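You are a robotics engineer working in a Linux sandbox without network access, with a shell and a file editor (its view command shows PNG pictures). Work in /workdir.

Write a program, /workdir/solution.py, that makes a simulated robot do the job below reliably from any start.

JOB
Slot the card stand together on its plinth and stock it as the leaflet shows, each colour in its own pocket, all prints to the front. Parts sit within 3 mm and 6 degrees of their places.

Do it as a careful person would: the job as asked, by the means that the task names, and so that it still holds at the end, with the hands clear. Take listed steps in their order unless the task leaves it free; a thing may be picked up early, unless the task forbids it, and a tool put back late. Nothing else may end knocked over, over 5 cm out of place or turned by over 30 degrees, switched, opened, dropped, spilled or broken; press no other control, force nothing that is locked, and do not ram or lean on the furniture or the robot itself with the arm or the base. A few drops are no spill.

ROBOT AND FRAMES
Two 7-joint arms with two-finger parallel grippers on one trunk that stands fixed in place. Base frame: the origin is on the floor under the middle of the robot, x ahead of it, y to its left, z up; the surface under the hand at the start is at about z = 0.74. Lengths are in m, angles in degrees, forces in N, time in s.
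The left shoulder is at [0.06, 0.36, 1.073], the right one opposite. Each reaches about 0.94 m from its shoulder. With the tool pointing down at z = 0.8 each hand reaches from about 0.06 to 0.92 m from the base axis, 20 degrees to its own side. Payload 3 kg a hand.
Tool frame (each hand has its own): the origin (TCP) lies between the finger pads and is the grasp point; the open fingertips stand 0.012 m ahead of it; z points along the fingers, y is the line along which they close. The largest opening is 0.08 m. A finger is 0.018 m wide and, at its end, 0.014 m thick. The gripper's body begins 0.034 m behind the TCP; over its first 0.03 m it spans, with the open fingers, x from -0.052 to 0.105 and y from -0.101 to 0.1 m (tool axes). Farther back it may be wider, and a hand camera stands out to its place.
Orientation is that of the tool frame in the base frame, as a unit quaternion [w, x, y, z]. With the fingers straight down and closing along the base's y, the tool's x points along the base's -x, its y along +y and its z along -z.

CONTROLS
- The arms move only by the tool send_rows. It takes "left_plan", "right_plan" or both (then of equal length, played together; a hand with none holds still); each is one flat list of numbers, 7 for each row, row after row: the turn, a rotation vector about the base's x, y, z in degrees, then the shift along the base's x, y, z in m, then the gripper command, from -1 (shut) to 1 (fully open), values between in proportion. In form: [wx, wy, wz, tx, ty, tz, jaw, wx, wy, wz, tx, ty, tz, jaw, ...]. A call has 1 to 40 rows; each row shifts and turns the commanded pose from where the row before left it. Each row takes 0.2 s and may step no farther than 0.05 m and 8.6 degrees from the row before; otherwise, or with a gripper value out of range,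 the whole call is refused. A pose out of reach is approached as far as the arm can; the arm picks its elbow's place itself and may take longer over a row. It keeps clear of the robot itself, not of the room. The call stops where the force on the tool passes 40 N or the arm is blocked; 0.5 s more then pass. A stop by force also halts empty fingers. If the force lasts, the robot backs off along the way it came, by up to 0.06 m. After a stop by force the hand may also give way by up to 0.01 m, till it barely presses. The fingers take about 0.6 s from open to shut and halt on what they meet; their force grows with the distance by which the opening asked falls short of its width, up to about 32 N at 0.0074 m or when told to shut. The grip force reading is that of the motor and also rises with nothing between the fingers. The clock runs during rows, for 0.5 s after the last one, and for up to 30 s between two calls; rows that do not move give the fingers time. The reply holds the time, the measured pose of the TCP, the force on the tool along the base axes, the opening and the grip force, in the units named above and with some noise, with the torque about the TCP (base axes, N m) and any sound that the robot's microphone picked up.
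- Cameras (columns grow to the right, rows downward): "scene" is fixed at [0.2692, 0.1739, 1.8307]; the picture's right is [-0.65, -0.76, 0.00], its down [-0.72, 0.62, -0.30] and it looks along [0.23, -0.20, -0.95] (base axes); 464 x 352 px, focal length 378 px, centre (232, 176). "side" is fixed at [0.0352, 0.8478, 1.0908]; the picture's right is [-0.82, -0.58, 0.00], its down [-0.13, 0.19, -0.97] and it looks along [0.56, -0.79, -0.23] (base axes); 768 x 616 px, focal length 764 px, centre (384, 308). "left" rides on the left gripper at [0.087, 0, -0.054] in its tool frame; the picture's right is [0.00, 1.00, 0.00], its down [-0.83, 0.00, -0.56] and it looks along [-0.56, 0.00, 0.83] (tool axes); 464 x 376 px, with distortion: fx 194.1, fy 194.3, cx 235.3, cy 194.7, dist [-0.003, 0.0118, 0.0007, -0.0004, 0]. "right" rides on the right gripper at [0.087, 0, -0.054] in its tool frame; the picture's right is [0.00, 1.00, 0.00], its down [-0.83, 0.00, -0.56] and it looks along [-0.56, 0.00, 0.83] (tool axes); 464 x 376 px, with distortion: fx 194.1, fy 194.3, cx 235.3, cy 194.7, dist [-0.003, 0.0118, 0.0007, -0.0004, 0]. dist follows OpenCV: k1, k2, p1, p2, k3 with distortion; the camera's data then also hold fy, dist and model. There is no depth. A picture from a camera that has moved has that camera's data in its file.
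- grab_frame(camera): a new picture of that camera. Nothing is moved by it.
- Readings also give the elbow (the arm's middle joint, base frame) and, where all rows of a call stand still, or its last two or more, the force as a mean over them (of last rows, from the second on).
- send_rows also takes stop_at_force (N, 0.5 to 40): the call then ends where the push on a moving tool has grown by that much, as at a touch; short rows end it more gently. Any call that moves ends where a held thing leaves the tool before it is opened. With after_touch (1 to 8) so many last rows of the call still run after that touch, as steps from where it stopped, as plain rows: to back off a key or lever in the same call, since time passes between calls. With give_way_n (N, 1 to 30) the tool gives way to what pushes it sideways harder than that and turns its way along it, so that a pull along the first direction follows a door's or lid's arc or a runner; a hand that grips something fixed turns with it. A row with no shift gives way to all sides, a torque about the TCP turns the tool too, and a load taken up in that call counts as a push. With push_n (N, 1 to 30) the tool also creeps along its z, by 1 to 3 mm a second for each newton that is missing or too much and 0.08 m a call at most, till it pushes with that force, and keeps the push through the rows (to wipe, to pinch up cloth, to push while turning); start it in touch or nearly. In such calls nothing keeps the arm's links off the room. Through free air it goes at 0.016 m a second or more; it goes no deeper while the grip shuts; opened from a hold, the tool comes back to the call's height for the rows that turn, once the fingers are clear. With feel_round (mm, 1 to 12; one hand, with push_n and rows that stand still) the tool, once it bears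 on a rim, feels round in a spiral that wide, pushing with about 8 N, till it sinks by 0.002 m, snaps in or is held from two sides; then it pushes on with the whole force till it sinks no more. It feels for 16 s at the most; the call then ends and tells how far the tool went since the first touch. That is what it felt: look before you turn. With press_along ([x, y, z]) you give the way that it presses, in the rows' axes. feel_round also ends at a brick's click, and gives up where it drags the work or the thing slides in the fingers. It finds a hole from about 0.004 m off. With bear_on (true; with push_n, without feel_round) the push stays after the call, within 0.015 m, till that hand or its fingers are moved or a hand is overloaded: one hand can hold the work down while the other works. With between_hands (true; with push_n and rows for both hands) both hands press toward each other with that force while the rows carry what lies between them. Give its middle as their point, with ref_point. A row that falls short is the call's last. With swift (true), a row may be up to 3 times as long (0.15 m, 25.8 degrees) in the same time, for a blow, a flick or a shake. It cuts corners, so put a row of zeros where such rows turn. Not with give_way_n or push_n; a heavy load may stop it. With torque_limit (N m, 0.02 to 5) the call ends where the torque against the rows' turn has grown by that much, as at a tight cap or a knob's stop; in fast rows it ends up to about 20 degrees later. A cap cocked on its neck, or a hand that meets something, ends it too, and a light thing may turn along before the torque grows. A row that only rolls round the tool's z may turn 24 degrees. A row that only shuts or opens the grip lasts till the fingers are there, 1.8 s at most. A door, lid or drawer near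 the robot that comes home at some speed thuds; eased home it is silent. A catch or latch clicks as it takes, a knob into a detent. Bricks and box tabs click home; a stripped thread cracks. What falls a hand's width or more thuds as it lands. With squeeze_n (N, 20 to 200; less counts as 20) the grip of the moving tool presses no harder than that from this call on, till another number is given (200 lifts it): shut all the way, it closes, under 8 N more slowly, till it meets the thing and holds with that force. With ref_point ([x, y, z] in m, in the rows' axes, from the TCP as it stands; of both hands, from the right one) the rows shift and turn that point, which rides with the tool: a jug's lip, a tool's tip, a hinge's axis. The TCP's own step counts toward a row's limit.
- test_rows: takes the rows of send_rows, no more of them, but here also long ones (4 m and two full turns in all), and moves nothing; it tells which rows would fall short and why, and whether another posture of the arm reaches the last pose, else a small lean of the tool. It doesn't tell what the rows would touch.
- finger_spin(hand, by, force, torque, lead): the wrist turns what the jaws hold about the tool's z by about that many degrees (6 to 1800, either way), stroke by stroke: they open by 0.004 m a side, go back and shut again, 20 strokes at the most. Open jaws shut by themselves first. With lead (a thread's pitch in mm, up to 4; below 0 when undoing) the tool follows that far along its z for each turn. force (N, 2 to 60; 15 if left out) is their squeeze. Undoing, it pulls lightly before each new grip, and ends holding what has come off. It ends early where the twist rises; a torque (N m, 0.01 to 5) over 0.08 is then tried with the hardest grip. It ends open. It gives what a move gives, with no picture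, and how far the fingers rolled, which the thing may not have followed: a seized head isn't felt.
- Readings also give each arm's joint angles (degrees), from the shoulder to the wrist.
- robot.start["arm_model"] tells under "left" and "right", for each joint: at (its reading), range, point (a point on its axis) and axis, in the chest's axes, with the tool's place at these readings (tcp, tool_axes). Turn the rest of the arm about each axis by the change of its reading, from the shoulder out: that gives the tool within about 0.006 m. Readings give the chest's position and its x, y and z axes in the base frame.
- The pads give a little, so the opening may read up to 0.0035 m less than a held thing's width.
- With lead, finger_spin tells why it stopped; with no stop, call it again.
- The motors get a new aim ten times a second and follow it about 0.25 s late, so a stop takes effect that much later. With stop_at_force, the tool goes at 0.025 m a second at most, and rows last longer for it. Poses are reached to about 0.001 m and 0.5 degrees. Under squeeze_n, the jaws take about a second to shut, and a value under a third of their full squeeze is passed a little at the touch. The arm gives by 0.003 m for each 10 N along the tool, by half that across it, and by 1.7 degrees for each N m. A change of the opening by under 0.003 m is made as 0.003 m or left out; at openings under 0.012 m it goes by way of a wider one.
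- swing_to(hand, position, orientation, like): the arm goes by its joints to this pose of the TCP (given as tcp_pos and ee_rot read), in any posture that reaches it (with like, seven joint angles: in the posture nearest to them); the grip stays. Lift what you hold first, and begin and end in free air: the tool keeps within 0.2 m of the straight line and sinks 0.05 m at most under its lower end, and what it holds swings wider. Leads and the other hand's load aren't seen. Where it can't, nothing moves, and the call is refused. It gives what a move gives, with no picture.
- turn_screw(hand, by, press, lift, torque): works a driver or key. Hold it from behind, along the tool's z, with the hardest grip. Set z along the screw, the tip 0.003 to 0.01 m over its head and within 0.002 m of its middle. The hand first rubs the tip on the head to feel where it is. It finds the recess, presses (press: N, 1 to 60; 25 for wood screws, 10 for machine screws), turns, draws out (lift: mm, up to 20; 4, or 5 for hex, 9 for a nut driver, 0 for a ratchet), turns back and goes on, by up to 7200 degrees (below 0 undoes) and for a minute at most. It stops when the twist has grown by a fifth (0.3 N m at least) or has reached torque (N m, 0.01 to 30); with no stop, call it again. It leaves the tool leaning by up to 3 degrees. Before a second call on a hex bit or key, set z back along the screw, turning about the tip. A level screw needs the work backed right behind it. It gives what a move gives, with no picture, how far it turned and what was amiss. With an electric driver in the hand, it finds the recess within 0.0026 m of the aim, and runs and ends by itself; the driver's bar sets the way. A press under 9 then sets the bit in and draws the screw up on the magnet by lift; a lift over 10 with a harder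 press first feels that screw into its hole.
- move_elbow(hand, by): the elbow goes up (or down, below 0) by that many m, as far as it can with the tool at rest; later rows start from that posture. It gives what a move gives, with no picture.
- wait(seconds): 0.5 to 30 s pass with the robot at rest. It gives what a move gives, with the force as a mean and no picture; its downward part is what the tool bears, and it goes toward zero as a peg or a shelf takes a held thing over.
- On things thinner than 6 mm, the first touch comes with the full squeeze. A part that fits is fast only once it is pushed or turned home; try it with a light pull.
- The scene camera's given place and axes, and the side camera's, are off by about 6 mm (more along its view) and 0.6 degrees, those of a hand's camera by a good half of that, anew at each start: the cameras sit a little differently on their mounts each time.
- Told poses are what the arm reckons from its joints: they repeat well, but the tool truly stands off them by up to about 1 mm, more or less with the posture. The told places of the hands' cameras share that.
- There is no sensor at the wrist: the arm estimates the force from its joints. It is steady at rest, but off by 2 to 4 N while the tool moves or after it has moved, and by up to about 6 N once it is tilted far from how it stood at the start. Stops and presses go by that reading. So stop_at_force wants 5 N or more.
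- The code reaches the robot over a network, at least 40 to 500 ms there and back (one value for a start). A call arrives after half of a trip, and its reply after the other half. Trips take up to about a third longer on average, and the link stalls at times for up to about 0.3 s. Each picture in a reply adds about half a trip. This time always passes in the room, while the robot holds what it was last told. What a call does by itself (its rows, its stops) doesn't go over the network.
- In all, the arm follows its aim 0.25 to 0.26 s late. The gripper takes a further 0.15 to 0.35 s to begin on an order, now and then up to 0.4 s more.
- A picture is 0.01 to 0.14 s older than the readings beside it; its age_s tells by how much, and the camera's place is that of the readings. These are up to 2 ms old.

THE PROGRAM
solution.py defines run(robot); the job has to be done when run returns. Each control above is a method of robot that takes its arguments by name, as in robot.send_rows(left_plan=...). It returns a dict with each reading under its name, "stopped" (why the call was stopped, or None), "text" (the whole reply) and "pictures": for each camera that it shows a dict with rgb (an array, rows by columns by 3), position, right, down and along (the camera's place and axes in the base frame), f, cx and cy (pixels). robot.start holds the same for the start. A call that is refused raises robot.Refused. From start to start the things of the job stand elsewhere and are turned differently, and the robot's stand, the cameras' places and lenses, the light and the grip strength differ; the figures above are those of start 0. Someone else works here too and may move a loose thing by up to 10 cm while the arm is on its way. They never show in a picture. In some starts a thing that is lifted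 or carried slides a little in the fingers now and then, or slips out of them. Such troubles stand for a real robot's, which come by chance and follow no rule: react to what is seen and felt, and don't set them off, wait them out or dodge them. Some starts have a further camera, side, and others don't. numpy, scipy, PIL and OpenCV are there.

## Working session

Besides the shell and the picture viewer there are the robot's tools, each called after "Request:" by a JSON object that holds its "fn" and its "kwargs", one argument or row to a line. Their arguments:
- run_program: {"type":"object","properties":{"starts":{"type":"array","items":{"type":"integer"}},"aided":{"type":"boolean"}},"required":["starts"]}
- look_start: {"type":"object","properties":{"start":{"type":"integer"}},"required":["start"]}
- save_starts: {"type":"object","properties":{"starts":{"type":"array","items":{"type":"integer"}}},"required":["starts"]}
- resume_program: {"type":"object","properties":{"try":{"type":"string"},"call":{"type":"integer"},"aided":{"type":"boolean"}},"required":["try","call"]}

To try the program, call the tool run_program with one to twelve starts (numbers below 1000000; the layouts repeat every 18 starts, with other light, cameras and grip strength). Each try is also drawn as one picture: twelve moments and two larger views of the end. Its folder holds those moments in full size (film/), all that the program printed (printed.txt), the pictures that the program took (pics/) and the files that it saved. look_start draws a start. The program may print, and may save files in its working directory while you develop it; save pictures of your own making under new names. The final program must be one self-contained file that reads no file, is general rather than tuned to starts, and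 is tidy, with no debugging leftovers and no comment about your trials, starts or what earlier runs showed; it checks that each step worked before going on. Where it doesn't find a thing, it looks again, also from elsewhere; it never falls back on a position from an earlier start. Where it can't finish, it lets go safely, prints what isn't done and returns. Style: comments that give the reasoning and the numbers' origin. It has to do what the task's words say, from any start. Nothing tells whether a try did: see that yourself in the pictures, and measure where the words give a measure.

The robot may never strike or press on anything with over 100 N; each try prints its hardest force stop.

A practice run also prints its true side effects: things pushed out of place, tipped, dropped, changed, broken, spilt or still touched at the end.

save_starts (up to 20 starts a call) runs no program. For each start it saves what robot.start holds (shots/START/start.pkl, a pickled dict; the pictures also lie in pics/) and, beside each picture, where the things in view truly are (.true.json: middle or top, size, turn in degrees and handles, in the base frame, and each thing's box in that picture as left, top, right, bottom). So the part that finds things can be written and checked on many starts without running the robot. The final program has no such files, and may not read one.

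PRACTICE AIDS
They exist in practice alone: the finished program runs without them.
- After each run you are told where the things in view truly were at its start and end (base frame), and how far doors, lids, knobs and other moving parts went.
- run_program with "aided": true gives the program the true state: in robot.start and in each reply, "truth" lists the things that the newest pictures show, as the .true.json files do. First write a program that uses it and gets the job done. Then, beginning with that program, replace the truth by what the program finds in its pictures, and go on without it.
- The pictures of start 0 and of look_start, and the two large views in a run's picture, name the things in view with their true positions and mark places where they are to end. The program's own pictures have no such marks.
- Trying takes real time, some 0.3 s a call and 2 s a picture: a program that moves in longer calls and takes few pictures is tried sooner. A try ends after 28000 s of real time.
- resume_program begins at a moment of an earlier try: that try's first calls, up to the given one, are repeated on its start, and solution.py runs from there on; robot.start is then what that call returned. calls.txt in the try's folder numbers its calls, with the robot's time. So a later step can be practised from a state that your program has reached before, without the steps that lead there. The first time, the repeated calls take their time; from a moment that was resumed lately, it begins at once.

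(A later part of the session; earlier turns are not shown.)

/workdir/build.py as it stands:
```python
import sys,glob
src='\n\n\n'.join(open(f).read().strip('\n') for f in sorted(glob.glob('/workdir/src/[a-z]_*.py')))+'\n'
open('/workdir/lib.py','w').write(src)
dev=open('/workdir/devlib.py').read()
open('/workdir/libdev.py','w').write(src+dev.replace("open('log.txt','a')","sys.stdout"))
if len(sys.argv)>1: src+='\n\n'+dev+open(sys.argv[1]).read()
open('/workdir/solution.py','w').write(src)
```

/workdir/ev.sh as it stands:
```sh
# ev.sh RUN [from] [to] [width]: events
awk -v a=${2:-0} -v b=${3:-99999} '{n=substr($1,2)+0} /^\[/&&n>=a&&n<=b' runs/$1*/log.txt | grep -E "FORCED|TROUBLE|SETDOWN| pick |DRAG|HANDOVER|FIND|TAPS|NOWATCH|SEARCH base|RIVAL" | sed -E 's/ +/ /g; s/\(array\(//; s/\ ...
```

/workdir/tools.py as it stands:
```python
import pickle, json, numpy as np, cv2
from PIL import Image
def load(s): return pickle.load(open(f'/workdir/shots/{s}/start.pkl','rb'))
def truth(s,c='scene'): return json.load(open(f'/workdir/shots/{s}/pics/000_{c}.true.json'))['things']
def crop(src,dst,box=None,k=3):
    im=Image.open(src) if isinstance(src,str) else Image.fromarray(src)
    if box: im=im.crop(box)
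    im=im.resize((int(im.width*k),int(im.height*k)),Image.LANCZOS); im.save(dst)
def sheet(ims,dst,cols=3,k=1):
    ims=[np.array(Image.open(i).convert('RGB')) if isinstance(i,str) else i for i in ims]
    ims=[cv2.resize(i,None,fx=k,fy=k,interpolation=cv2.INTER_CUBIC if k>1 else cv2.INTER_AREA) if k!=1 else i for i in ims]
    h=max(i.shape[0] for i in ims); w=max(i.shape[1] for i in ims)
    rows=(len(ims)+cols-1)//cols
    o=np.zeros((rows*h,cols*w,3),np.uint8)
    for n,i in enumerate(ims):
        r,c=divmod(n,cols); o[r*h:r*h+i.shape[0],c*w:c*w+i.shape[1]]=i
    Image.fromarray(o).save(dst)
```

```bash
cd /workdir && cat src/f_arm.py src/g_cell.py src/h_plan.py
```

```text
# ---------------------------------------------------------------- moving one arm

class Trouble(Exception):
    """A step did not work out; the text says how."""


class NoWay(Trouble):
    """An arm cannot get somewhere; it has touched nothing in trying."""


class Arm(Link):
    """Keeps the commanded pose of one hand, since rows are steps from that pose."""

    parent = None

    def __init__(self, robot, name, readings):
        self.robot, self.name, self.readings = robot, name, readings
        chest = pose(readings["chest position"], np.array(readings["chest axes"]).T)
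        self.model = Kinematics(robot.start["arm_model"][name], chest)
        self.aim = self.tool
        self.opening = round(self.gap)  # asked, in mm
        self.grasp = None               # by which it took a part last
        self.lifted = np.zeros(3)       # where "down" was in the tool frame as it took that part
        self.mount = Mount()

    @property
    def tool(self):
        w, x, y, z = self.readings[self.name + "_ee_rot"]
        return pose(self.readings[self.name + "_tcp_pos"], Rotation.from_quat([x, y, z, w]).as_matrix())

    local = tool

    @property
    def joints(self):
        return np.array(self.readings[self.name + "_joint angles"]) * DEG

    @property
    def gap(self):
        return self.readings[self.name + "_finger_gap"] / MM

    @property
    def holds(self):
        """The pads give, so the opening reads up to 3.5 mm less than the part's width."""
        return -3.5 < self.gap - self.grasp.width < 2

    def rows(self, poses, **options):
        """One row for each pose. Returns whether a touch that was asked for ended them."""
        for first in range(0, len(poses), 40):
            plan, passed = [], [self.aim]
            for T in poses[first:first + 40]:
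                # The robot rounds rows to four decimals; the aim follows the rounded steps.
                spin = Rotation.from_matrix(T[:3, :3] @ self.aim[:3, :3].T).as_rotvec(degrees=True).round(4)
                step = (T[:3, 3] - self.aim[:3, 3]).round(4)
                self.aim = pose(self.aim[:3, 3] + step,
                                Rotation.from_rotvec(spin, degrees=True).as_matrix() @ self.aim[:3, :3])
                passed.append(self.aim)
                plan += [*spin, *step, min(self.opening / 40 - 1, 1)]
            reply = self.robot.send_rows(**{self.name + "_plan": [float(v) for v in plan]}, **options)
            self.readings.update(reply)
            why = reply["stopped"] or ""
            # On hard ground the jolt of a touch can pass the robot's own limit first.
            if "as much as was asked" in why or "passed its limit" in why and "stop_at_force" in options:
                # After a touch the aim lies on the rows' line, after other stops at the tool.
                line = [between(A, B, s) for A, B in zip(passed, passed[1:]) for s in np.linspace(0, 1, 21)]
                self.aim = min(line, key=lambda T: np.hypot(*apart(T, self.tool))) if "asked" in why and "line" in why else self.tool
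                return True
            if why or any("out of reach" in key for key in reply):
                self.aim = self.tool
                raise self._trouble(why)
        return False

    def _trouble(self, why):
        return Trouble(why.split(";")[0]) if why else NoWay(f"the {self.name} hand cannot get there")

    def line(self, *goals, step=30, **options):
        """Straight through the goals, at `step` mm and at most 8 degrees a row."""
        poses, here = [], self.aim
        for goal in goals:
            mm, degrees = apart(here, goal)
            count = int(max(mm / step, degrees / min(8, step))) + 1
            poses += [between(here, goal, (i + 1) / count) for i in range(count)]
            here = goal
        return self.rows(poses, **options)

    def jaws(self, opening, **options):
        self.opening = opening
        self.rows([self.aim], **options)

    def swing(self, goal, posture):
        """By the joints to a pose. Says whether the robot took that on."""
        x, y, z, w = Rotation.from_matrix(goal[:3, :3]).as_quat()
        try:
            reply = self.robot.swing_to(hand=self.name, position=goal[:3, 3].tolist(),
                                        orientation=[float(v) for v in (w, x, y, z)],
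                                        like=(posture / DEG).tolist())
        except self.robot.Refused:
            return False
        self.readings.update(reply)
        self.aim = goal
        if reply["stopped"] or max(apart(goal, self.tool)) > 4:
            self.aim = self.tool
            raise self._trouble(reply["stopped"])
        return True
# ---------------------------------------------------------------- moving and looking with both arms

TABLE_BOX = boxes_mm([[200, 2000, -2000, 2000, 0, TABLE / MM]])
CAMERA_BOX = boxes_mm([[-30, 30] * 3])
OWN_PALM = boxes_mm([[-44, 30, -101, 101, -60, -32]])  # what a hand's camera sees of its palm


def hand_boxes(gap):
    return np.r_[PALM, finger_boxes(gap)]


def back(T, mm):
    """The tool drawn back along its fingers."""
    return T @ shift(z=-mm)


def viewing(point, yaw, tilt, distance, aside=12):
    """The tool pose whose camera has the point `aside` degrees off its axis, clear of the fingers."""
    tool = turn("z", yaw) @ turn("y", tilt) @ DOWN
    sight = (tool @ CAMERA @ turn("x", aside))[:3, 2]
    return pose(point - sight * distance - put(tool, CAMERA[:3, 3])) @ tool


@functools.lru_cache(maxsize=None)
def viewings(distance):
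    """Tool poses that look at the origin. From a tilt of 30 degrees on the camera looks away from
    its own hand, and so gets close to things that the other hand is busy with."""
    return np.array([viewing(np.zeros(3), yaw, tilt, distance + more, aside) for yaw in range(-180, 180, 20)
                     for tilt, aside in ((-30, 10), (-15, 12), (0, 12), (15, 12), (30, 22), (45, 24), (57, 24))
                     for more in (0, 0.03, 0.06, 0.1, 0.14, 0.19)])


def in_picture(tools, points):
    """For each tool pose, which points its camera has in view past the open fingers."""
    local = np.einsum("nji,nmj->nmi", tools[:, :3, :3], points - tools[:, None, :3, 3])
    x, y, z = np.moveaxis(put(inv(CAMERA), local), -1, 0)
    own = Solids([(np.r_[OWN_PALM, finger_boxes(80)], np.eye(4))]).hide(local.reshape(-1, 3), CAMERA[:3, 3])
    return (abs(x) < 1.05 * z) & (abs(y) < 0.85 * z) & ~own.reshape(z.shape)  # the lens less a margin


class Cell:
    """The robot in its scene."""

    def __init__(self, robot):
        self.robot, self.readings, self.scene = robot, dict(robot.start), Scene()
        self.left, self.right = self.arms = [Arm(robot, name, self.readings) for name in HANDS]
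        self.unseen = 0  # mm: how tall a thing can be that has not been found yet
        self.fixtures = [(CAMERA_BOX, pose(picture["position"]))
                         for name, picture in robot.start["pictures"].items() if name not in HANDS]
        self.parking = {arm: self._parking(arm) for arm in self.arms}
        self.parked = {arm: arm.model.solve(self.parking[arm])[0][0] for arm in self.arms}

    def _parking(self, arm):
        """Swung out to its own side, as far as the fixed cameras leave room."""
        for swing in (65, 55, 45, 35):
            tool = pose([*arm.model.points[0, :2], 1.1]) @ turn("z", swing * arm.model.side) @ shift(400) @ DOWN
            if self.room_to_things(arm, arm.model.solve(tool)[0], Solids(self.fixtures))[0] > 30:
                break
        return tool

    def other(self, arm):
        return self.left if arm is self.right else self.right

    def load(self, arm):
        return next((thing for thing in self.scene.things if thing.parent is arm), None)

    def standing(self, *but):
        return [(np.r_[RACK.boxes, RACK_POSTS] if thing.shape is RACK else thing.shape.boxes, thing.T)
                for thing in self.scene.known(*but) if thing.parent not in self.arms]

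    def obstacles(self, *but):
        return Solids([(TABLE_BOX, shift(z=self.unseen))] + self.fixtures + self.standing(*but))

    def room_to_things(self, arm, postures, obstacles):
        """How far (mm) the arm, its hand and its load stay from the obstacles."""
        tools, load = arm.model.chain(postures)[0], self.load(arm)
        balls, radii = arm.model.balls(postures)
        room = np.minimum(obstacles.clearance(hand_boxes(arm.gap if load else 80), tools),
                          (obstacles.to_points(balls).min(2) - radii).min(1))
        return (np.minimum(room, obstacles.clearance(load.shape.hull, tools @ load.local)) if load else room) / MM

    def room_between(self, arm, postures, other_posture, but=None):
        """How far (mm) the arm in each posture stays from the other arm in one posture, beyond
        the 40 mm that the robot itself insists on. Their loads count, but for one that is to change hands."""
        other, load = self.other(arm), self.load(arm)
        tools, other_tool = arm.model.chain(postures)[0], other.model.chain(other_posture)[0][0]
        balls, radii = arm.model.balls(postures)
        other_balls = other.model.balls(other_posture)[0][0]
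        other_hand = Solids([(hand_boxes(80), other_tool)] + [
            (thing.shape.hull, other_tool @ thing.local) for thing in self.scene.known(but) if thing.parent is other])
        seen_from_tool = np.einsum("nji,nbj->nbi", tools[:, :3, :3], other_balls - tools[:, None, :3, 3])
        rooms = [(np.linalg.norm(balls[:, :, None] - other_balls, axis=3) - radii[:, None] - radii).min((1, 2)),
                 (other_hand.to_points(balls).min(2) - radii).min(1),
                 (Solids([(hand_boxes(80), np.eye(4))]).to_points(seen_from_tool).min(2) - radii).min(1),
                 other_hand.clearance(hand_boxes(80), tools, 0.08)]
        if load:
            rooms.append(other_hand.clearance(load.shape.hull, tools @ load.local) + 0.03)
        return np.min(rooms, 0) / MM - 40

    def _route(self, arm, goal, posture):
        """Up, across by the joints, and down again, as low as is clear: two postures, or None."""
        lifts = np.array([0, 25, 55, 90, 130, 180, 240])
        obstacles, other_posture, ends = self.obstacles(), self.other(arm).joints, []
        for T, seed in ((arm.aim, arm.joints), (goal, posture)):
            postures, reach = arm.model.solve([raised(T, lift) for lift in lifts], seed)
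            to_other = self.room_between(arm, postures, other_posture)
            free = (reach > 0) & (to_other > min(0, to_other[0]) - 6) | (lifts == 0)
            ends.append(postures[:np.argmin(np.r_[free, False])])
        for i, j in sorted(np.ndindex(len(ends[0]), len(ends[1])), key=lambda ij: sum(lifts[list(ij)])):
            shares = np.linspace(0, 1, int(abs(ends[0][i] - ends[1][j]).max() / (2 * DEG)) + 5)
            path = ends[0][i] + (ends[1][j] - ends[0][i]) * shares[:, None]
            # The joints lag unevenly at speed, so the way needs more room than its ends.
            tcp = arm.model.chain(path)[0][:, :3, 3]
            away = np.linalg.norm(tcp[:, None] - tcp[[0, -1]], axis=2).min(1) / MM
            needed = np.minimum(8 + away / 4, 25)
            to_other = self.room_between(arm, path, other_posture)
            if ((self.room_to_things(arm, path, obstacles) > needed).all()
                    and (to_other > np.minimum(needed - 20, to_other[0] - 3 + away / 4)).all()):
                return raised(arm.aim, lifts[i]), path, raised(goal, lifts[j])
        return None

    def _swing(self, arm, path, goal):
        """swing_to keeps to the direct way only if that strays little, so long ways are halved."""
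        tools = arm.model.chain(path)[0]
        tcp, half = tools[:, :3, 3], len(path) // 2
        stray = np.linalg.norm(tcp - np.linspace(tcp[0], tcp[-1], len(tcp)), axis=1).max()
        if len(path) > 8 and (stray > 0.12 or tcp[:, 2].min() < tcp[[0, -1], 2].min() - 0.03):
            self._swing(arm, path[:half + 1], tools[half])
            self._swing(arm, path[half:], goal)
        elif not arm.swing(goal, path[-1]):
            # swing_to keeps farther from the other arm's base than rows do.
            arm.line(*tools[3:-1:3], goal, step=40)

    def go(self, arm, goal, posture=None):
        """Through free air to a pose, in a posture near the given one. Says whether there was a way."""
        postures, reach = arm.model.solve(goal, posture)
        route = reach[0] > 0 and self._route(arm, goal, postures[0])
        if not route:
            return False
        up, path, above = route
        try:
            if apart(arm.aim, up)[0] > 1:
                arm.line(up, step=40)
            self._swing(arm, path, above)
            if apart(above, goal)[0] > 1:
                arm.line(goal, step=40)
        except NoWay:
            return False
        return True

    def go_round(self, arm, goal, posture=None):
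        return self.go(arm, goal, posture) or (self.go(arm, self.ready(arm)) and self.go(arm, goal, posture))

    def travel(self, arm, goal, onward=None):
        """Like go, but if need be the other arm makes way, and this one goes by open space.
        The posture is one from which the arm can go straight on to `onward`, and up again."""
        other, onward = self.other(arm), goal if onward is None else onward
        posture = arm.model.solve(onward)[0][0]
        ahead = arm.model.solve([goal, onward, raised(onward, 130)], posture)[0]
        if self.room_between(arm, ahead, other.joints).min() > 15 and self.go(arm, goal, posture):
            return
        if not (self.is_parked(other) or self.go_round(other, self.parking[other])):
            for each in (arm, other):  # this arm may be what bars the other one's way
                self.go_round(each, self.parking[each])
        if not self.go_round(arm, goal, posture):
            raise NoWay(f"there is no free way for the {arm.name} hand")

    @staticmethod
    def ready(arm):
        return pose([0.45, 0.36 * arm.model.side, 1.1]) @ DOWN

    def is_parked(self, arm):
        return apart(arm.tool, self.parking[arm])[0] < 20

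    def park(self, arm):
        if not self.is_parked(arm):
            self.travel(arm, self.parking[arm])

    def shoot(self, arm):
        """A picture from a hand's camera."""
        other, wider = self.other(arm), np.array([-2, 2]) * MM
        balls, radii = other.model.balls(other.joints)
        robot = Solids([(np.r_[OWN_PALM, finger_boxes(arm.gap) + wider], arm.tool),
                        (hand_boxes(other.gap) + 1.5 * wider, other.tool)]
                       + [(np.tile([-0.8 * r, 0.8 * r], (1, 3, 1)), pose(p)) for p, r in zip(balls[0], radii)])
        return View(self.robot.grab_frame(camera=arm.name)["pictures"][arm.name], arm.mount, robot)

    def viewpoints(self, arm, points, distance, merit=None, beside=()):
        """Tool poses to see the points from, the best first. `merit` rates the directions from
        them to the camera, and `beside` lists postures that the other arm is going to take."""
        middle = points.mean(0)
        tools = pose(middle) @ viewings(distance)
        postures, reach = arm.model.solve(tools)
        obstacles, some = self.obstacles(), np.nonzero(reach > 8)[0]
        if len(some):
            some = some[self.room_to_things(arm, postures[some], obstacles) > 22]
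        for posture in [*beside, self.parked[self.other(arm)]]:
            if len(some):
                some = some[self.room_between(arm, postures[some], posture) > 5]
        hiding = Solids(self.standing() + [(hand_boxes(30), self.other(arm).model.chain(posture)[0][0])
                                           for posture in beside[:1]])
        scores = []
        for i, seen in zip(some, in_picture(tools[some], points)):
            sight = put(tools[i], CAMERA[:3, 3]) - middle
            seen &= ~hiding.hide(points, middle + sight)
            effort = abs(postures[i] - arm.joints).max() / np.pi + max(0, 25 - reach[i]) / 50
            scores.append(2 * seen.mean() - 5 * np.linalg.norm(sight) - 0.4 * effort
                          + (merit(sight / np.linalg.norm(sight)) if merit else 0))
        return tools[some[np.argsort(scores)[::-1]]]

    def look_at(self, arm, points, distance, merit=None, beside=()):
        """A picture of the points. With `beside`, the other arm is busy and stays where it is."""
        for rank, tool in enumerate(self.viewpoints(arm, points, distance, merit, beside)[:40]):
            try:
                if rank == 0 and not len(beside):
                    self.travel(arm, tool)
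                elif not (self.go_round if rank % 8 == 7 else self.go)(arm, tool):
                    continue
            except NoWay:
                continue
            if arm.opening < 80 and not self.load(arm):
                arm.jaws(80)
            return self.shoot(arm)
        raise NoWay(f"the {arm.name} camera cannot get a view")

    def look_round(self, arm, points, distance, count, merit=lambda d: 0, beside=()):
        """Several views, from directions as far apart as the arm allows."""
        views, sights = [], []

        def novelty(d):
            return merit(d) + 1.5 * min([np.linalg.norm(d - sight) for sight in sights] + [0.9])

        for _ in range(count):
            views.append(self.look_at(arm, points, distance, novelty, beside))
            sight = views[-1].eye - points.mean(0)
            sights.append(sight / np.linalg.norm(sight))
        return views


def outline(thing, T=None):
    """Points just off a thing's surface, to judge how much of it a camera would see."""
    points, normals = thing.shape.skin(45)
    return put(thing.T if T is None else T, points + np.sign(normals) * MM)


# ---------------------------------------------------------------- choosing grasps

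# The tool in the part's frame, the width held (mm), whether that is a pinch of a flat part's edges,
# and how much wider than usual the fingers have to come (mm).
Grasp = collections.namedtuple("Grasp", "T width cost pinch spare", defaults=(False, 0))
Move = collections.namedtuple("Move", "cost arm grasp goal opening release")
STEEP = np.cos(63 * DEG)  # tilted farther from straight down, the wrist comes near the table


@functools.lru_cache(maxsize=None)
def grasps_for(shape):
    """Ways to hold a part. The fingers close along its x or y axis, and lean about that axis.
    The pads reach 12 mm past the TCP, so a TCP level with an edge still has 12 mm of hold."""
    top = shape.high[2] / MM
    if shape is CHEEK:  # by the third step, the nearest to its middle that the palm allows
        ways = [("x", 5, (0, 36, STEP_TOP[3] - depth), lean, abs(lean) / 20 - depth / 20)
                for depth in (12, 7) for lean in (0, 15, -15, 30, -30)]
    elif shape is SIGN:  # by its ends, as a hand round its faces would foul the boards
        ways = [("x", 70, (0, 0, top - depth), lean, abs(lean) / 60 - depth / 20)
                for depth in (10, 6, 2) for lean in (0, 15, -15, 25, -25, 30, 35, -35, 45, -45)]
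        # Set toward the front, the palm clears the front shelf with less lean.
        ways += [("x", 70, (0, -front, top - 10), lean, lean / 60 + front / 8 - 0.5)
                 for front, lean in ((9, 13), (9, 16), (7, 19))]
    elif shape is SHELF:  # by its divider
        ways = [("x", 5, (0, 0, top - depth), lean, abs(lean) / 60 - depth / 20)
                for depth in (12, 7, 2) for lean in (0, 12, -12, 22, -22, 32, -32)]
    elif shape is PACK:  # by its faces, or else across its 76 mm, which the jaws just clear
        ways = [("y", 24, (x, 0, z), lean, abs(x) / 60 + max(abs(z) - 38, 0) / 25)
                for x in (0, 14, -14, 28, -28) for z in (49.5, 44, 37, 25, 0, -25, -37)
                for lean in range(-165, 181, 15)]
        ways += [("x", 76, (0, y, z), lean, 1 + abs(y) / 12 + abs(z) / 80)
                 for y in (0, 5, -5, 9, -9, 13, -13, 16, -16) for z in (40, 25, 0, -25, -40)
                 for lean in range(-165, 181, 15)]
    else:
        ways = [("y", 5, (x, 0, top - depth), lean, abs(x) / 25 + abs(lean) / 20 - depth / 20)
                for depth in (11, 7, 4, 1, -1) for x in (0, 30, -30, 60, -60, 80, -80) for lean in (0, 15, -15)]
        ways += [("y", 5, (side * 91, 0, top - depth), side * lean, 4 + lean / 30)  # by a corner
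                 for depth in (7, 25) for side in (1, -1) for lean in (0, 20, 40, 55)]
    grasps = [Grasp(shift(*point) @ turn(axis, lean) @ turn("z", flip + 90 * (axis == "x")) @ DOWN, width, cost)
              for axis, width, point, lean, cost in ways for flip in (0, 180)]
    room = Solids([(shape.boxes, np.eye(4))]).clearance(PALM, [grasp.T for grasp in grasps])
    return [grasp for grasp, mm in zip(grasps, room / MM) if mm > 4]


@functools.lru_cache(maxsize=None)
def pinches_for(shape):
    """Ways to take a flat part that lies: by two of its edges, the fingertips 2 mm short of its
    underside. A hand that is pitched toward the part's top can then stand it up. Each way has a
    frame whose x axis joins the two edges."""
    ways = []
    if shape is SIGN:
        ways = [(shift(0, 0, 22 + pitch / 5), 70, pitch) for pitch in (0, 30, 38, 45, -30, -45)]
    elif shape is CHEEK:  # between the top riser and the rear edge, or else between a step and the foot
        ways = [(shift(0, 44.45, 80) @ turn("z", 90), 47.1, pitch) for pitch in (0, 30, 38, 45, -30)]
        ways += [(shift(0, y, top / 2) @ turn("z", 90) @ turn("y", 90), top, pitch)
                 for y, top in ((-30, STEP_TOP[1]), (2, STEP_TOP[2])) for pitch in (0, 30, -30)]
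    elif shape is BOARDS[0]:
        ways = [(shift(x, 0, 29) @ turn("y", 90), 58, pitch) for x in (86, -86, 50, -50) for pitch in (0, 25, -25)]
    pinches = [(T @ turn("z", face) @ shift(y=0.5 - 12 * np.cos(pitch * DEG) - 9 * abs(np.sin(pitch * DEG)))
                @ turn("x", 90 - pitch), width, 3, 0) for T, width, pitch in ways for face in (0, 180)]
    if shape in BOARDS:
        # Most boards are too tall for the jaws, but one finger's corner catches in a notch by 3 mm
        # while the other bears on the end. The board then turns a little, and the gap shrinks.
        pinches += [(turn("z", end) @ shift(89.2, 0, 2.5) @ turn("y", -30) @ turn("z", face) @ shift(0, 0.5, 9)
                     @ turn("x", 90 - pitch) @ shift(0, -9, 12), 27.5, 5 + abs(pitch) / 15, 16)
                    for end in (0, 180) for face in (0, 180) for pitch in (0, 14, -14, 26, -26)]
    return [Grasp(T @ turn("z", flip + 90) @ DOWN, width, cost, True, spare)
            for T, width, cost, spare in pinches for flip in (0, 180)]


def seats():
    """Where the flat parts and the shelves belong, in the plinth's frame and in the leaflet's
    order, and then the six pockets."""
    level = [z - SLOT_DEPTH for z in STEP_TOP[1:4]]
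    rows = [CHEEK_Y + (a + b) / 2 for a, b in zip(NOTCH_Y, NOTCH_Y[1:])]
    return ([shift(x, CHEEK_Y, -SLOT_DEPTH) for x in (CHEEK_X, -CHEEK_X)]
            + [shift(0, CHEEK_Y + y, floor - BOARD_NOTCH - SLOT_DEPTH) for y, floor in zip(NOTCH_Y, NOTCH_FLOOR)]
            + [shift(0, y, z) for y, z in zip(rows, level)] + [shift(0, SIGN_Y, -SLOT_DEPTH)]
            + [shift(x, y, z + 55) for y, z in zip(rows, level) for x in (-44, 44)])
```

```bash
cd /workdir && cat src/i_watch.py
```

```text
# ---------------------------------------------------------------- knowing where things are

# Places on the table (x, y to the arm's own side) and the tool's tilt for each. Seen from 0.44 m
# they cover all that the arms reach, and every place there from several sides.
SWEEP = ((0.45, 0.1, 5), (0.67, 0.02, 0), (0.71, 0.2, 15), (0.67, 0.48, 15), (0.46, 0.36, 8), (0.34, 0.45, 25))
ON_TABLE = spread((10, 10, 0), (0, 0, 3))  # a thing that lies flat, roughly placed
IN_RACK = spread((0.8, 0.8, 0.3), 0.4)     # the play between the rack's posts
MOUNT = spread(4, 0.5)                     # a hand camera's told place, from the task
STAND = spread(0.4, 0.06)                  # the arm's own error, from posture to posture
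STAND_PLAY = spread((1.5, 1.5, 0.3), (0.05, 0.05, 0.7))  # the loose plinth, from look to look


def seat_play(thing):
    """How far a part that rests in its place can be off, by the room round it."""
    if thing.shape is PACK:
        return spread((2, 2, 0.05), (1, 0.5, 1.5))
    return spread((1.5 if thing.shape is SHELF else 0.4, 0.4, 0.05), 0.5)


def levelled(thing):
    """A thing's pose, turned about its middle so that its most nearly level face is level."""
    up, middle = thing.T[2, :3], pose(thing.shape.middle)
    tilt = Rotation.align_vectors([up], [np.sign(up) * (abs(up) == abs(up).max())])[0]
    return thing.T @ middle @ pose(axes=tilt.as_matrix()) @ inv(middle)


class StandMoved(Trouble):
    """The plinth is not where it was last measured."""


class Watch(Cell):
    """Finds the things and keeps track of them."""

    stock = None  # the packs, in the order of the pockets

    def sweep(self, yaw):
        views = []
        for arm in self.arms[::-1]:
            self.park(self.other(arm))
            for x, y, tilt in SWEEP:
                tool = viewing(np.array([x, y * arm.model.side, TABLE]), yaw, tilt, 0.44)
                with contextlib.suppress(NoWay):
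                    if arm.model.solve(tool)[1][0] > 0:
                        self.travel(arm, tool)
                        views.append(self.shoot(arm))
        return views

    def calibrate(self, views):
        """Fits the plinth and the cameras' true places on the hands to close views from all sides."""
        plinth, scene = self.scene.plinth, self.scene.known()
        free = {plinth: ON_TABLE, **{arm.mount: MOUNT for arm in self.arms}}
        trials, guess = [], plinth.local
        for yaw in (0, 90, 180, 270):  # close views settle which side is the front
            for link in free:
                link.local = guess @ turn("z", yaw) if link is plinth else np.eye(4)
            sight = fit(views, [plinth], free, scene, (14, 12, 10, 8, 8, 6, 6, 4, 4, 3, 2, 1.5))
            trials.append((sight[plinth][0], yaw, [link.local for link in free]))
        for link, local in zip(free, max(trials)[2]):
            link.local = local
        free.update({plinth: spread(0.5, 0.1), **{view.stand: STAND for view in views}})
        if fit(views, [plinth], free, scene, (2, 1.5, 1.5))[plinth][0] < 0.7:
            raise Trouble("the plinth is not where it was first seen")

    def survey(self, yaw):
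        """Finds everything anew, with the cameras turned by `yaw` for the first look round."""
        scene = self.scene = Scene()
        self.unseen = 270  # the leaflet
        views = self.sweep(yaw)
        if not (scene.find_plinth(views) and scene.find_leaflet(views)):
            raise Trouble("the plinth or the leaflet is not in sight")
        self.unseen = 120  # a cheek in the rack
        close = []
        for arm in self.arms:
            self.park(self.other(arm))
            close += self.look_round(arm, outline(scene.plinth), 0.21, 4)
        self.calibrate(close)
        views += close
        if not scene.find_rack(views):
            raise Trouble("the rack is not in sight")
        for thing in scene.packs + scene.shelves:
            if not scene.find_loose(thing, views):
                views += self.sweep(yaw + 40)
                if not scene.find_loose(thing, views):
                    raise Trouble(f"the {thing.name} is not in sight")
        scene.find_tray(views)
        scene.find_leaflet(views)
        scene.find_table(views)
        self.unseen = 0
        close = self.look_round(self.arm_for(scene.rack.T[:3, 3]), outline(scene.rack), 0.3, 2)
        # All things in all views at once pin the cameras down better than the plinth alone does.
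        bases = [scene.plinth, scene.rack, *scene.shelves, *scene.packs]
        fit(views + close, bases + scene.racked,
            {**dict.fromkeys(bases, spread((3, 3, 0.3), (0.05, 0.05, 1.5))), **{arm.mount: MOUNT for arm in self.arms},
             **{view.stand: STAND for view in views + close}}, scene.known())
        self.stock = scene.read_map(views) or self.read_map_closely()
        return views

    def read_map_closely(self):
        leaflet = self.scene.leaflet
        cells = put(leaflet.T, np.array([[x, -1, z] for x, z in MAP_CELLS]) * MM)
        views = self.look_round(self.arm_for(cells[0]), cells, 0.25, 3)
        stock = self.scene.find_leaflet(views) and self.scene.read_map(views)
        if not stock:
            raise Trouble("the leaflet's map cannot be read")
        return stock

    def still_there(self, thing, views, play, enough=0.55, refit=True):
        """Fits a thing, with what rides on it, near its last pose. Says whether it is there,
        or None if the views show too little of it to tell."""
        before = thing.local
        sight = fit(views, self.scene.family(thing), {thing: play}, self.scene.known()).values()
        there = share_of(sight) > enough if sum(count for _, count in sight) >= 25 else None
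        if not (there and refit):
            thing.local = before
        return there

    def share(self, thing, views, play):
        """Fits a part, and returns the share of its edges that the views then bear out."""
        return fit(views, [thing], {thing: play}, self.scene.known(), (4, 3, 1.5))[thing][0]

    def best_guess(self, thing, views, play, rivals, rival_play):
        """Fits a part from its pose and from rival ones. A rival has to do clearly better,
        since labels, creases and shadows bear out some of a wrong pose too."""
        to_beat, best = self.share(thing, views, play) + 0.13, thing.local
        for thing.local in rivals if to_beat < 1 else ():
            now = self.share(thing, views, rival_play)
            if now > to_beat:
                to_beat, best = now, thing.local
        thing.local = best

    def find_in_seat(self, thing, views):
        """A shelf or a pack may have been pushed along. A flat part may hang on its slot's rim,
        or lie along its slot a little, with one end on the rim and the other one in."""
        offsets, play = [shift(5), shift(-5)], seat_play(thing)
        if thing in self.scene.racked:
            along = np.eye(3)[int(thing.shape is CHEEK)]
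            tilt = np.cross(along, [0, 0, 1]) * 5.5 * MM / (thing.shape.high @ along)
            offsets = [shift(z=10.5)] + [from_twist(np.r_[side * along * mm * MM + [0, 0, 5.5 * MM], side * tilt])
                                         for side in (1, -1) for mm in (2, 7)]
            play = play + spread(2 * along, np.sign(abs(tilt)))
        self.best_guess(thing, views, seat_play(thing), [thing.local @ T for T in offsets], play)

    def loose_things(self):
        return [thing for thing in self.scene.shelves + self.scene.packs + self.scene.racked
                if thing.local is not None and thing.parent is None]

    def arm_for(self, place):
        """The arm to look at a place: the one on that side, unless it has a part in its hand."""
        near = self.left if place[1] > 0.1 else self.right
        return self.other(near) if self.load(near) else near

    def look_about(self, place, distance):
        """Three views of the table round a place, from above anything that may stand there."""
        span = distance - 0.18  # of the table that a view takes in, to either side
        around = np.insert(grid(place[:2, None] + [-span, 1.1 * span], span / 2), 2, TABLE + 0.025, axis=2)
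        self.unseen = 120
        try:
            return self.look_round(self.arm_for(place), around.reshape(-1, 3), distance, 3)
        finally:
            self.unseen = 0

    @staticmethod
    def lose(thing):
        if thing.local is not None:
            thing.last, thing.local, thing.parent, thing.read = thing.T, None, None, False

    def search(self, thing):
        """Finds a thing that has left its place: first close by, then all over the table."""
        self.lose(thing)
        place = put(thing.last, thing.shape.middle)
        region = np.clip(place[:2, None] + [-0.16, 0.16], *np.array(Scene.REGION).T[..., None])
        for distance in (0.3, 0.22):
            views = self.look_about(place, distance)
            if self.fell_home(thing, views):
                return self.settle(thing, views)
            finds = [(self.share(thing, views, spread(0.3, 0.3)), thing.local)
                     for find in (self.scene.find_loose, self.scene.find_outline)
                     if find(thing, views, region, (0.02, 0.06, 0.1, 0.15))]
            if finds:
                thing.local = max(finds, key=lambda found: found[0])[1]
                return self.settle(thing, views)
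        for views in map(self.sweep, (0, 40)):
            if self.scene.find_loose(thing, views, heights=(0.03, 0.08)):
                return self.settle(thing, views)
        raise Trouble(f"the {thing.name} is not to be found")

    def settle(self, thing, views):
        """Mends what a fit leaves open for a flat part: which way round it is, and its tilt and
        height, since a pinch has only 2 mm to spare. Unless the views speak against it, a part that
        lies within 12 degrees of level and within 5 mm of the ground rests level on that."""
        if thing in self.scene.racked and thing.parent is None:
            fitted, level = thing.T, levelled(thing)
            if apart(fitted, level)[1] < 12 and abs(level[2, 2]) < 0.5:
                to_beat = self.share(thing, views, spread(0.3, 0.3)) - 0.15
                thing.local = self.on_ground(thing, level, 5)
                if thing.local is None or self.share(thing, views, self.play_of(thing, 3)) < to_beat:
                    thing.local = fitted
        if thing.shape is SIGN or thing.shape in BOARDS and thing.parent is None:
            self.scene.orient(thing, views)

    def on_ground(self, thing, T, mm):
        """The pose, within so many mm over or under this one, in which a lying part just bears on
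        something; or None. Its outer 3 mm do not count, as they often touch what stopped it."""
        shape, poses = thing.shape, [raised(T, lift) for lift in np.arange(-mm, mm, 0.25)]
        rim = 3 * MM * (abs(T[2, :3]) < 0.5)
        core = np.clip(shape.boxes, (shape.low + rim)[:, None], (shape.high - rim)[:, None])
        first = np.argmax(self.obstacles(thing, self.scene.leaflet).clearance(core, poses) > -0.2 * MM)
        return poses[first] if first else None

    def fell_home(self, thing, views):
        """Among parts of its own colour only its edges show a part, so its seat is tried by those."""
        plinth = self.scene.plinth
        if thing.seat is not None and np.linalg.norm((plinth.T @ thing.seat - thing.last)[:2, 3]) < 0.03:
            thing.local, thing.parent = thing.seat, plinth
            self.find_in_seat(thing, views)
            if self.still_there(thing, views, seat_play(thing), 0.7) and self.scene.colour_fits(thing, views):
                return True
            thing.local, thing.parent = None, None
        return False

    def search_base(self, base):
        """Finds the plinth or the rack anew, and says whether it has moved."""
        before = base.T
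        if not any(self.scene.find_base(base, self.look_about(before[:3, 3], distance)) for distance in (0.34, 0.42)):
            raise Trouble(f"the {base.name} is not to be found")
        return max(apart(before, base.T)) > 1.2

    def review(self, views, *but):
        """Someone may have moved things: looks for each that the views miss in its place."""
        for thing in self.loose_things():
            if thing not in but and self.still_there(thing, views, spread(2, 2), refit=False) is False:
                self.inspect(thing, self.arm_for(thing.T[:3, 3]))

    def play_of(self, thing, mm):
        """How far a part may be from where it was last seen: `mm` if nothing holds it."""
        if thing.parent is self.scene.rack:
            return IN_RACK
        up = abs(thing.T[2, :3]) > 0.9999
        if thing in self.scene.racked and not thing.parent and up.any():  # it is known to be level
            return spread(np.where(up, 0.02, mm), np.where(up, mm, 0.02))
        return seat_play(thing) if thing.parent else spread(mm, mm)

    def inspect(self, thing, arm):
        """Close views of a thing, and its pose from them."""
        for attempt in range(3):
            if thing in self.scene.racked:
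                # Seen edge-on, a flat part would not show where it stands along its slot.
                normal = thing.T[:3, 0 if thing.shape is CHEEK else 1]
                views = self.look_round(arm, outline(thing), 0.2, 1 if thing.parent and not attempt else 2,
                                        lambda d: min(abs(d @ normal), 0.5))
            else:
                views = self.look_round(arm, outline(thing), 0.18, 2)
            if thing.parent is self.scene.plinth:
                self.find_in_seat(thing, views)
            # Its dark slot bears out half the edges of a sign that has toppled.
            enough = 0.68 if thing.shape is SIGN and thing.parent is self.scene.plinth else 0.55
            # Deep shade hides a colour, but then nearly all of the edges have to show.
            if (self.still_there(thing, views, self.play_of(thing, 4), enough)
                    and (self.scene.colour_fits(thing, views) or self.still_there(thing, views, spread(0.3, 0.3), 0.9))):
                self.settle(thing, views)
                return views + (self.read_label(thing, arm, views) if thing.shape is PACK else [])
            if attempt or not (thing.parent and self.search_base(thing.parent)):
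                self.search(thing)
        raise Trouble(f"the {thing.name} does not show clearly")

    def read_label(self, pack, arm, views):
        """Settles which way round a pack is, if need be with more views, which it returns."""
        self.scene.read_print(pack, views)
        more = []
        while not pack.read and len(more) < 2 and pack.T[2, 1] < 0.5:  # no view gets under a pack
            front = -pack.T[:3, 1]
            marks = put(pack.T, np.array([[x, -14, z] for x in (-15, 15) for z in (-30, 22, 38)]) * MM)
            more.append(self.look_at(arm, marks, 0.15 + 0.04 * len(more), lambda d: 3 * min(d @ front, 0.75)))
            self.still_there(pack, views + more, spread(1, 1))
            self.scene.read_print(pack, views + more)
        return more
```

```bash
cd /workdir && bash ev.sh 054_start99 0 400 150 | head -70
```

```text
[47] FIND pink pack True [551, -443, 790] [0.01, 0.01, 1. ]
[47] FIND red pack True [651, -298, 799] [0.01, -0. , 1. ]
[47] FIND yellow pack True [640, -180, 799] [-0.02, 0.02, 1. ]
[47] FIND green pack True [576, -205, 799] [0.01, 0. , 1. ]
[47] FIND blue pack True [520, -315, 798] [0.01, -0.01, 1. ]
[47] FIND purple pack True [520, -203, 798] [0.01, -0.01, 1. ]
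[47] FIND shelf 1 True [460, -259 , 779] [-0., -0., 1.]
[47] FIND shelf 2 True [402, -259, 778] [-0. , -0.06, 1. ]
[47] FIND shelf 3 True [328, -281, 779] [0.06, -0.01, 1. ]
[55] pick cheek 1 left cost 0.9 w 5 open 15 at [0. 36. 85.3] lean [0. -0. -1.]
[63] FORCED drop cheek 1 0.08 [0.57 0.3 0.96]
[65] !! insert : the held thing left the tool
[74] FIND cheek 1 True [542, 286, 759] [-0.98, -0.21, -0.04]
[74] FIND outline cheek 1 True [542, 286, 759] [-0.98, -0.21, -0.04]
[76] pick cheek 2 left cost 0.9 w 5 open 23 at [0. 36. 85.3] lean [-0. -0. -1.]
[83] SETDOWN cheek 2 [0.45 0.5 0.75] [-0.16 0. 0.99]
[96] DRAG cheek 1 left [80. 0. 0.]
[115] FIND cheek 1 True [618, 280, 758] [-0.98, -0.2 , -0.06]
[115] FIND outline cheek 1 True [618, 280, 758] [-0.98, -0.2 , -0.06]
[119] pick cheek 1 left cost 5.8 w 67 open 80 at [-11.5 2. 33.65] lean [0.01 0.21 -0.98]
[120] !! pick : stopped (left hand): the force on the tool passed its limit at 48 N (the readings are from after the stop)
[124] pick cheek 1 left cost 5.7 w 67 open 80 at [-11.5 2. 33.65] lean [-0.04 0.2 -0.98]
[126] !! pick : stopped in row 4 (left hand): the force on the tool passed its limit at 58 N (the readings are from after the stop)
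[130] pick cheek 1 left cost 5.7 w 67 open 80 at [-11.5 2. 33.65] lean [-0.04 0.2 -0.98]
[132] !! pick : stopped in row 4 (left hand): the force on the tool passed its limit at 64 N (the readings are from after the stop)
[136] pick cheek 1 left cost 5.8 w 67 open 80 at [-11.5 2. 33.65] lean [0. 0.21 -0.98]
[146] SETDOWN cheek 1 [0.83 0.43 0.74] [-1. 0. 0.]
[171] FIND cheek 1 True [800, 480, 757] [-0.98, 0.07, 0.2 ]
[171] FIND outline cheek 1 True [800, 480, 757] [-0.98, 0.07, 0.2 ]
[175] pick cheek 1 left cost 4.9 w 47 open 65 at [-14.35 44.45 80. ] lean [0.23 -0.49 -0.84]
[217] FIND cheek 2 True [497 , 526, 802] [-0.14, 0. , 0.99]
[217] FIND outline cheek 2 True [497, 526, 802] [-0.14, 0. , 0.99]
[222] !! inspect : stopped in row 4 (left hand): the force on the tool passed its limit at 50 N (the readings are from after the stop)
[229] !! inspect : stopped in row 1 (left hand): the force on the tool passed its limit at 51 N (the readings are from after the stop)
[236] !! inspect : stopped in row 1 (left hand): the force on the tool passed its limit at 56 N (the readings are from after the stop)
[243] !! inspect : stopped in row 1 (left hand): the force on the tool passed its limit at 47 N (the readings are from after the stop)
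[250] !! inspect : stopped in row 1 (left hand): the force on the tool passed its limit at 49 N (the readings are from after the stop)
[257] !! inspect : stopped in row 1 (left hand): the force on the tool passed its limit at 40 N (the readings are from after the stop)
[264] !! inspect : stopped in row 1 (left hand): the force on the tool passed its limit at 48 N (the readings are from after the stop)
[271] !! inspect : stopped in row 1 (left hand): the force on the tool passed its limit at 48 N (the readings are from after the stop)
[278] !! inspect : stopped in row 1 (left hand): the force on the tool passed its limit at 48 N (the readings are from after the stop)
[285] !! inspect : stopped in row 1 (left hand): the force on the tool passed its limit at 47 N (the readings are from after the stop)
[292] !! inspect : stopped in row 1 (left hand): the force on the tool passed its limit at 52 N (the readings are from after the stop)
[298] !! inspect : stopped in row 1 (left hand): the force on the tool passed its limit at 56 N (the readings are from after the stop)
```

```bash
cd /workdir && cat devlib.py; cat offd.py; cat x11.py
```

```text
# dev only: appended to the program by build.py; logging, snapshots, resume
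import sys; sys.path.insert(0,"/workdir")
import pickle, time, os, sys, traceback
np.set_printoptions(precision=2,suppress=True,linewidth=200)
LOG=open('log.txt','a')
def note(*a):
    print(f'[{Rb.n}]',*a,file=LOG,flush=True)
class Rb:
    n=0; truth=None
    def __init__(s,r): s.r=r; s.start=r.start; s.Refused=r.Refused; Rb.truth=r.start.get('truth')
    def __getattr__(s,k):
        if k.startswith('__'): raise AttributeError(k)
        f=getattr(s.r,k)
        def g(**kw):
            Rb.n+=1
            try: rp=f(**kw)
            except s.Refused as e: note('  REFUSED',k,e); raise
            Rb.truth=rp.get('truth',Rb.truth)
            if k!='grab_frame':
                h=kw.get('hand') or ('left' if 'left_plan' in kw else 'right')
                o={a:b for a,b in kw.items() if not a.endswith('_plan') and a not in('hand','position','orientation','like')}
                extra=[f'{a}:{b}' for a,b in rp.items() if not a.startswith(('left_','right_','chest')) and 'joints allow' not in a and a not in('time_s','text','pictures','truth','stopped')]
                note('  ',k[:5],h[0],len(kw.get(h+'_plan',[]))//7,o or '','t',rp['time_s'],np.round(np.array(rp[h+'_tcp_pos'])*1e3,1),'F',rp[h+'_ft_force'],'gap',round(rp[h+'_finger_gap']*1e3,1),(rp['stopped'] or '')[:150],*extra)
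            return rp
        return g
def ov(v,things,k=2,scene=None):
    im=cv2.resize(np.clip(v.rgb,0,255).astype(np.uint8),None,fx=k,fy=k,interpolation=cv2.INTER_CUBIC); S=solids_of(scene or things)
    for t in things:
        P=v.edge_samples(t,S).points
        for u in v.project(put(t.T,P)):
            x,y=np.round((u+.5)*k-.5).astype(int); im[y,x:x+2]=(255,0,255)
    return im
def save_ov(tag,views,things,scene=None,k=2):
    cv2.imwrite(f'o{Rb.n:04d}_{tag}.jpg',np.hstack([ov(v,things,k,scene) for v in views])[...,::-1],[cv2.IMWRITE_JPEG_QUALITY,92])
def strip(job,f):
    r=job.robot; job.robot=None
    for a in job.arms: a.robot=None
    job.readings.pop('pictures',None)
    try: f()
    finally:
        job.robot=r
        for a in job.arms: a.robot=r
class Pk(pickle.Pickler):
    def persistent_id(s,o):
        if isinstance(o,Shape):
            return next((i for i,x in enumerate(SHAPES) if x is o),None)
        if isinstance(o,type) and globals().get(o.__name__) is o and o.__module__==__name__: return o.__name__
class Un(pickle.Unpickler):
    def persistent_load(s,i): return SHAPES[i] if isinstance(i,int) else globals()[i]
SHAPES=[PLINTH,CHEEK,SIGN,SHELF,PACK,RACK,TRAY,LEAFLET,*BOARDS]
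def snap(job,tag,extra=None):
    def f():
        with open(f's{Rb.n:04d}_{tag}.pkl','wb') as o: Pk(o).dump((job,extra))
    strip(job,f)
def unsnap(path,robot=None):
    job,extra=Un(open(path,'rb')).load(); job.robot=robot
    for a in job.arms:
        a.robot=robot
        if not hasattr(a,'grasp'): a.grasp=Grasp(np.eye(4),a.width,0)
    Rb.n=int(os.path.basename(path)[1:5])
    return job,extra
_fit=fit
def fit(views,shown,free,scene,reaches=(4,3,2,1.5,1.5)):
    b={l:l.local for l in free}; r=_fit(views,shown,free,scene,reaches)
    if sum(c for _,c in r.values())>0: note('    fit',len(views),' '.join(f'{t.name}:{s:.2f}/{int(c)}' for t,(s,c) in r.items()),'|',' '.join(f'{getattr(l,"name",type(l).__name__)}{np.round(to_twist(inv(b[l])@l.local)/np.r_[[MM]*3,[DEG]*3],2)}' for l in list(free)[:3]))
    return r
import copy as _copy
_View_init=View.__init__
def _vi(s,picture,mount,robot): _View_init(s,picture,mount,robot); s.picture=picture
View.__init__=_vi
def _vget(s): return {k:v for k,v in s.__dict__.items() if k not in('rgb','light')}
def _vset(s,d):
    m=Mount(); _View_init(s,d['picture'],m,d['robot']); s.__dict__.update(d)
View.__getstate__=_vget; View.__setstate__=_vset
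def mm(T): return to_twist(T)/np.r_[[MM]*3,[DEG]*3]
def wrap(cls,name,before=None,after=None):
    f=getattr(cls,name)
    def g(s,*a,**k):
        if before: before(s,*a,**k)
        try: r=f(s,*a,**k)
        except Trouble as e:
            if not getattr(e,'seen',0): e.seen=1; note('TROUBLE in',name,':',e)
            raise
        if after: after(s,r,*a,**k)
        return r
    setattr(cls,name,g)
def tag(t): return t.name.replace(' ','')
def _meas(s,V,t,arms):
    P=s.scene.plinth; L=inv(P.T)@t.T; g=min((x@turn('z',y) for x in seats() for y in (0,180)),key=lambda x:np.linalg.norm((x[:2,3]-L[:2,3]))*3+abs(x[2,3]-L[2,3])*.02+apart(x,L)[1]*.01)
    if getattr(s,'cur',None) is not None: g=min((s.cur@turn('z',y) for y in (0,180)),key=lambda x:apart(x,L)[1])
    note('   REL',t.name,mm(inv(s.cur if getattr(s,'cur',None) is not None else g)@L@inv(g)@(s.cur if getattr(s,'cur',None) is not None else g)),'eye',put(inv(P.T),V[-1].eye)*1e3)
    snap(s,'m_'+tag(t),V)
def _adv(s,t,seat): s.cur=seat; note('ADVANCE',t.name); snap(s,'adv_'+tag(t))
wrap(Hands,'measure',after=_meas)
wrap(Job,'advance',before=_adv)
wrap(Watch,'inspect',before=lambda s,t,a:note('  inspect',t.name,a.name),after=lambda s,V,t,a:snap(s,'i_'+tag(t),V))
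wrap(Watch,'search',before=lambda s,t:note('  SEARCH',t.name))
wrap(Hands,'pick',before=lambda s,t,m,V:note('  pick',t.name,m.arm.name,'cost %.1f w %d open %d'%(m.cost,m.grasp.width,m.opening),'at',m.grasp.T[:3,3]*1e3,'dir',m.grasp.T[:3,2],'lean',(t.T@m.grasp.T)[:3,2]))
wrap(Hands,'set_down',before=lambda s,t,m:note('  SETDOWN',t.name,m.goal[:3,3],m.goal[2,:3]))
wrap(Hands,'insert'); wrap(Hands,'heights',after=lambda s,r,*a:note('  heights',r))
wrap(Scene,'_writing',after=lambda s,r,p,V,z:note('    writing',p.name,z,round(r,2)))
wrap(Hands,'recover',before=lambda s:(note('RECOVER'),snap(s,'rec')))
wrap(Planner,'next_move'); wrap(Planner,'aside',after=lambda s,r,t,*w:note('  aside',t.name,bool(r))); 
_bg=Watch.best_guess
def bg(s,t,V,*a):
    global note
    b=t.local; n=note; note=lambda *a:None
    try: _bg(s,t,V,*a)
    finally: note=n
    d=mm(inv(b)@t.local)
    if abs(d).max()>2.5: note('  RIVAL',t.name,d)
Watch.best_guess=bg
_fl=Scene.find_loose
def fl(s,t,V,*a,**k):
    r=_fl(s,t,V,*a,**k); note('   FIND',t.name,r,(put(t.T,t.shape.middle)*1e3,t.T[2,:3]) if r else ''); return r
Scene.find_loose=fl
wrap(Watch,'survey',after=lambda s,V,y:snap(s,'survey',V))
wrap(Watch,'look_about',after=lambda s,V,*a:snap(s,'about',V))
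wrap(Watch,'read_label',after=lambda s,V,p,*a:note('  LABEL',p.name,p.read,len(V),p.T[2,2].round(1)))
wrap(Hands,'tap_in',before=lambda s,t,taps,d:note('  TAPS',t.name,round(d,1)))
wrap(Hands,'post_watcher',after=lambda s,r,*a:len(r)==2 or note('  NOWATCHER'))
wrap(Job,'check_stand',after=lambda s,r:(note('MISPLACED',[t.name for t,_ in s.unseated()]),snap(s,'end')))
wrap(Hands,'centre',before=lambda s,t,m,o:note('  CENTRE',t.name,o*1e3)); wrap(Hands,'feel_foot',before=lambda s,t,g:setattr(s,'b4',t.local),after=lambda s,r,t,g:note('  FOOT',mm(inv(s.b4)@t.local))); wrap(Scene,'_darkness',after=lambda s,r,*a:note('    darkness',round(r,2)))
wrap(Job,'hand_over',before=lambda s,t,m,g:note('  HANDOVER',t.name,m.goal[:3,3],m.goal[2,:3])); wrap(Scene,'_contrast',after=lambda s,r,*a:note('    contrast',round(r,2))); wrap(Job,'install'); wrap(Watch,'search_base',before=lambda s,b:note('  SEARCH base',b.name))
wrap(Hands,'drag',before=lambda s,t,m:note('  DRAG',t.name,m.arm.name,(m.goal-t.T)[:3,3]*1e3))
_fo=Scene.find_outline
def fo(s,t,V,*a,**k):
    r=_fo(s,t,V,*a,**k); note('   FIND outline',t.name,r,(put(t.T,t.shape.middle)*1e3,t.T[2,:3]) if r else ''); return r
Scene.find_outline=fo
import libdev as L
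from libdev import *
from tools import *
import glob
def pic(run,n):
    f=sorted(glob.glob(f'/workdir/runs/{run}/pics/{n:03d}_*.json'))[0]; p=json.load(open(f)); p['rgb']=np.array(Image.open(f[:-4]+'png').convert('RGB')); p['hand']=f.split('_')[-1][:-5]; return p
# dev only: lets go of chosen parts in mid-air, to practise the recovery
_run=run
import json
CFG=json.load(open('/workdir/drop.json'))
_ap=Hands.approach; TODO={}
def ap(s,arm,before,tool):
    t=s.load(arm)
    if t is not None and TODO.get(t.name):
        mode=TODO[t.name].pop(0)
        if mode=='away':
            note('FORCED put_away',t.name); s.put_away(); raise Trouble('forced put away')
        u=RNG.random()**CFG.get('power',1.5); g=between(arm.aim,before,u); g[2,3]=max(arm.aim[2,3]+RNG.uniform(.03,.1),before[2,3])
        g=g@turn('x',RNG.normal()*7)@turn('y',RNG.normal()*7)
        for up in (0,30,60):
            try: s.travel(arm,raised(g,up)); break
            except NoWay: pass
        note('FORCED drop',t.name,round(u,2),arm.tool[:3,3]); arm.jaws(min(arm.gap+12,80)); arm.jaws(0)
        raise Trouble('the held thing left the tool')
    return _ap(s,arm,before,tool)
Hands.approach=ap
def run(robot):
    global RNG
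    t0=time.time(); RNG=np.random.default_rng(int(abs(robot.start['left_tcp_pos'][1]*1e4))+int(robot.start['pictures']['left']['rgb'].sum())+CFG['seed'])
    for names,n,mode in CFG['drops']:
        for k in RNG.permutation(names)[:n]: TODO.setdefault(str(k),[]).append(mode)
    note('PLAN',TODO)
    if CFG.get('pitch'):
        global pinches_for
        pf=pinches_for; want=RNG.choice([14,26])
        def pinches_for(shape): return [g._replace(cost=g.cost+(0 if abs(g.cost-5-want/15)<.01 else 2.5)) if g.spare else g for g in pf(shape)]
    if CFG.get('drag'):
        ub=Planner.unblock; dragged=set(); ez=Planner.ease
        def unblock(s,t,plan,depth=2):
            if t in s.scene.racked and t.name not in dragged:
                Planner.ease=lambda s,t,P,o: ez(s,t,P,o)+(np.linalg.norm(P[:,:3,3]-P[0,:3,3],axis=1)>.035)*3
                m=s.dragging(t); Planner.ease=ez
                if m: return t,m
            return ub(s,t,plan,depth)
        Planner.unblock=unblock; wrap(Hands,'drag',before=lambda s,t,m:dragged.add(t.name))
    st=Job.steps
    def steps(s):
        for x in st(s):
            if CFG['until'] and CFG['until'] in x[0].name: note('FINISHED'); raise Trouble('the test is over')
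            yield x
    Job.steps=steps
    try: _run(Rb(robot))
    except Exception as e: note(traceback.format_exc()); print('EXC',repr(e)[:100])
    note('END',time.time()-t0)
```

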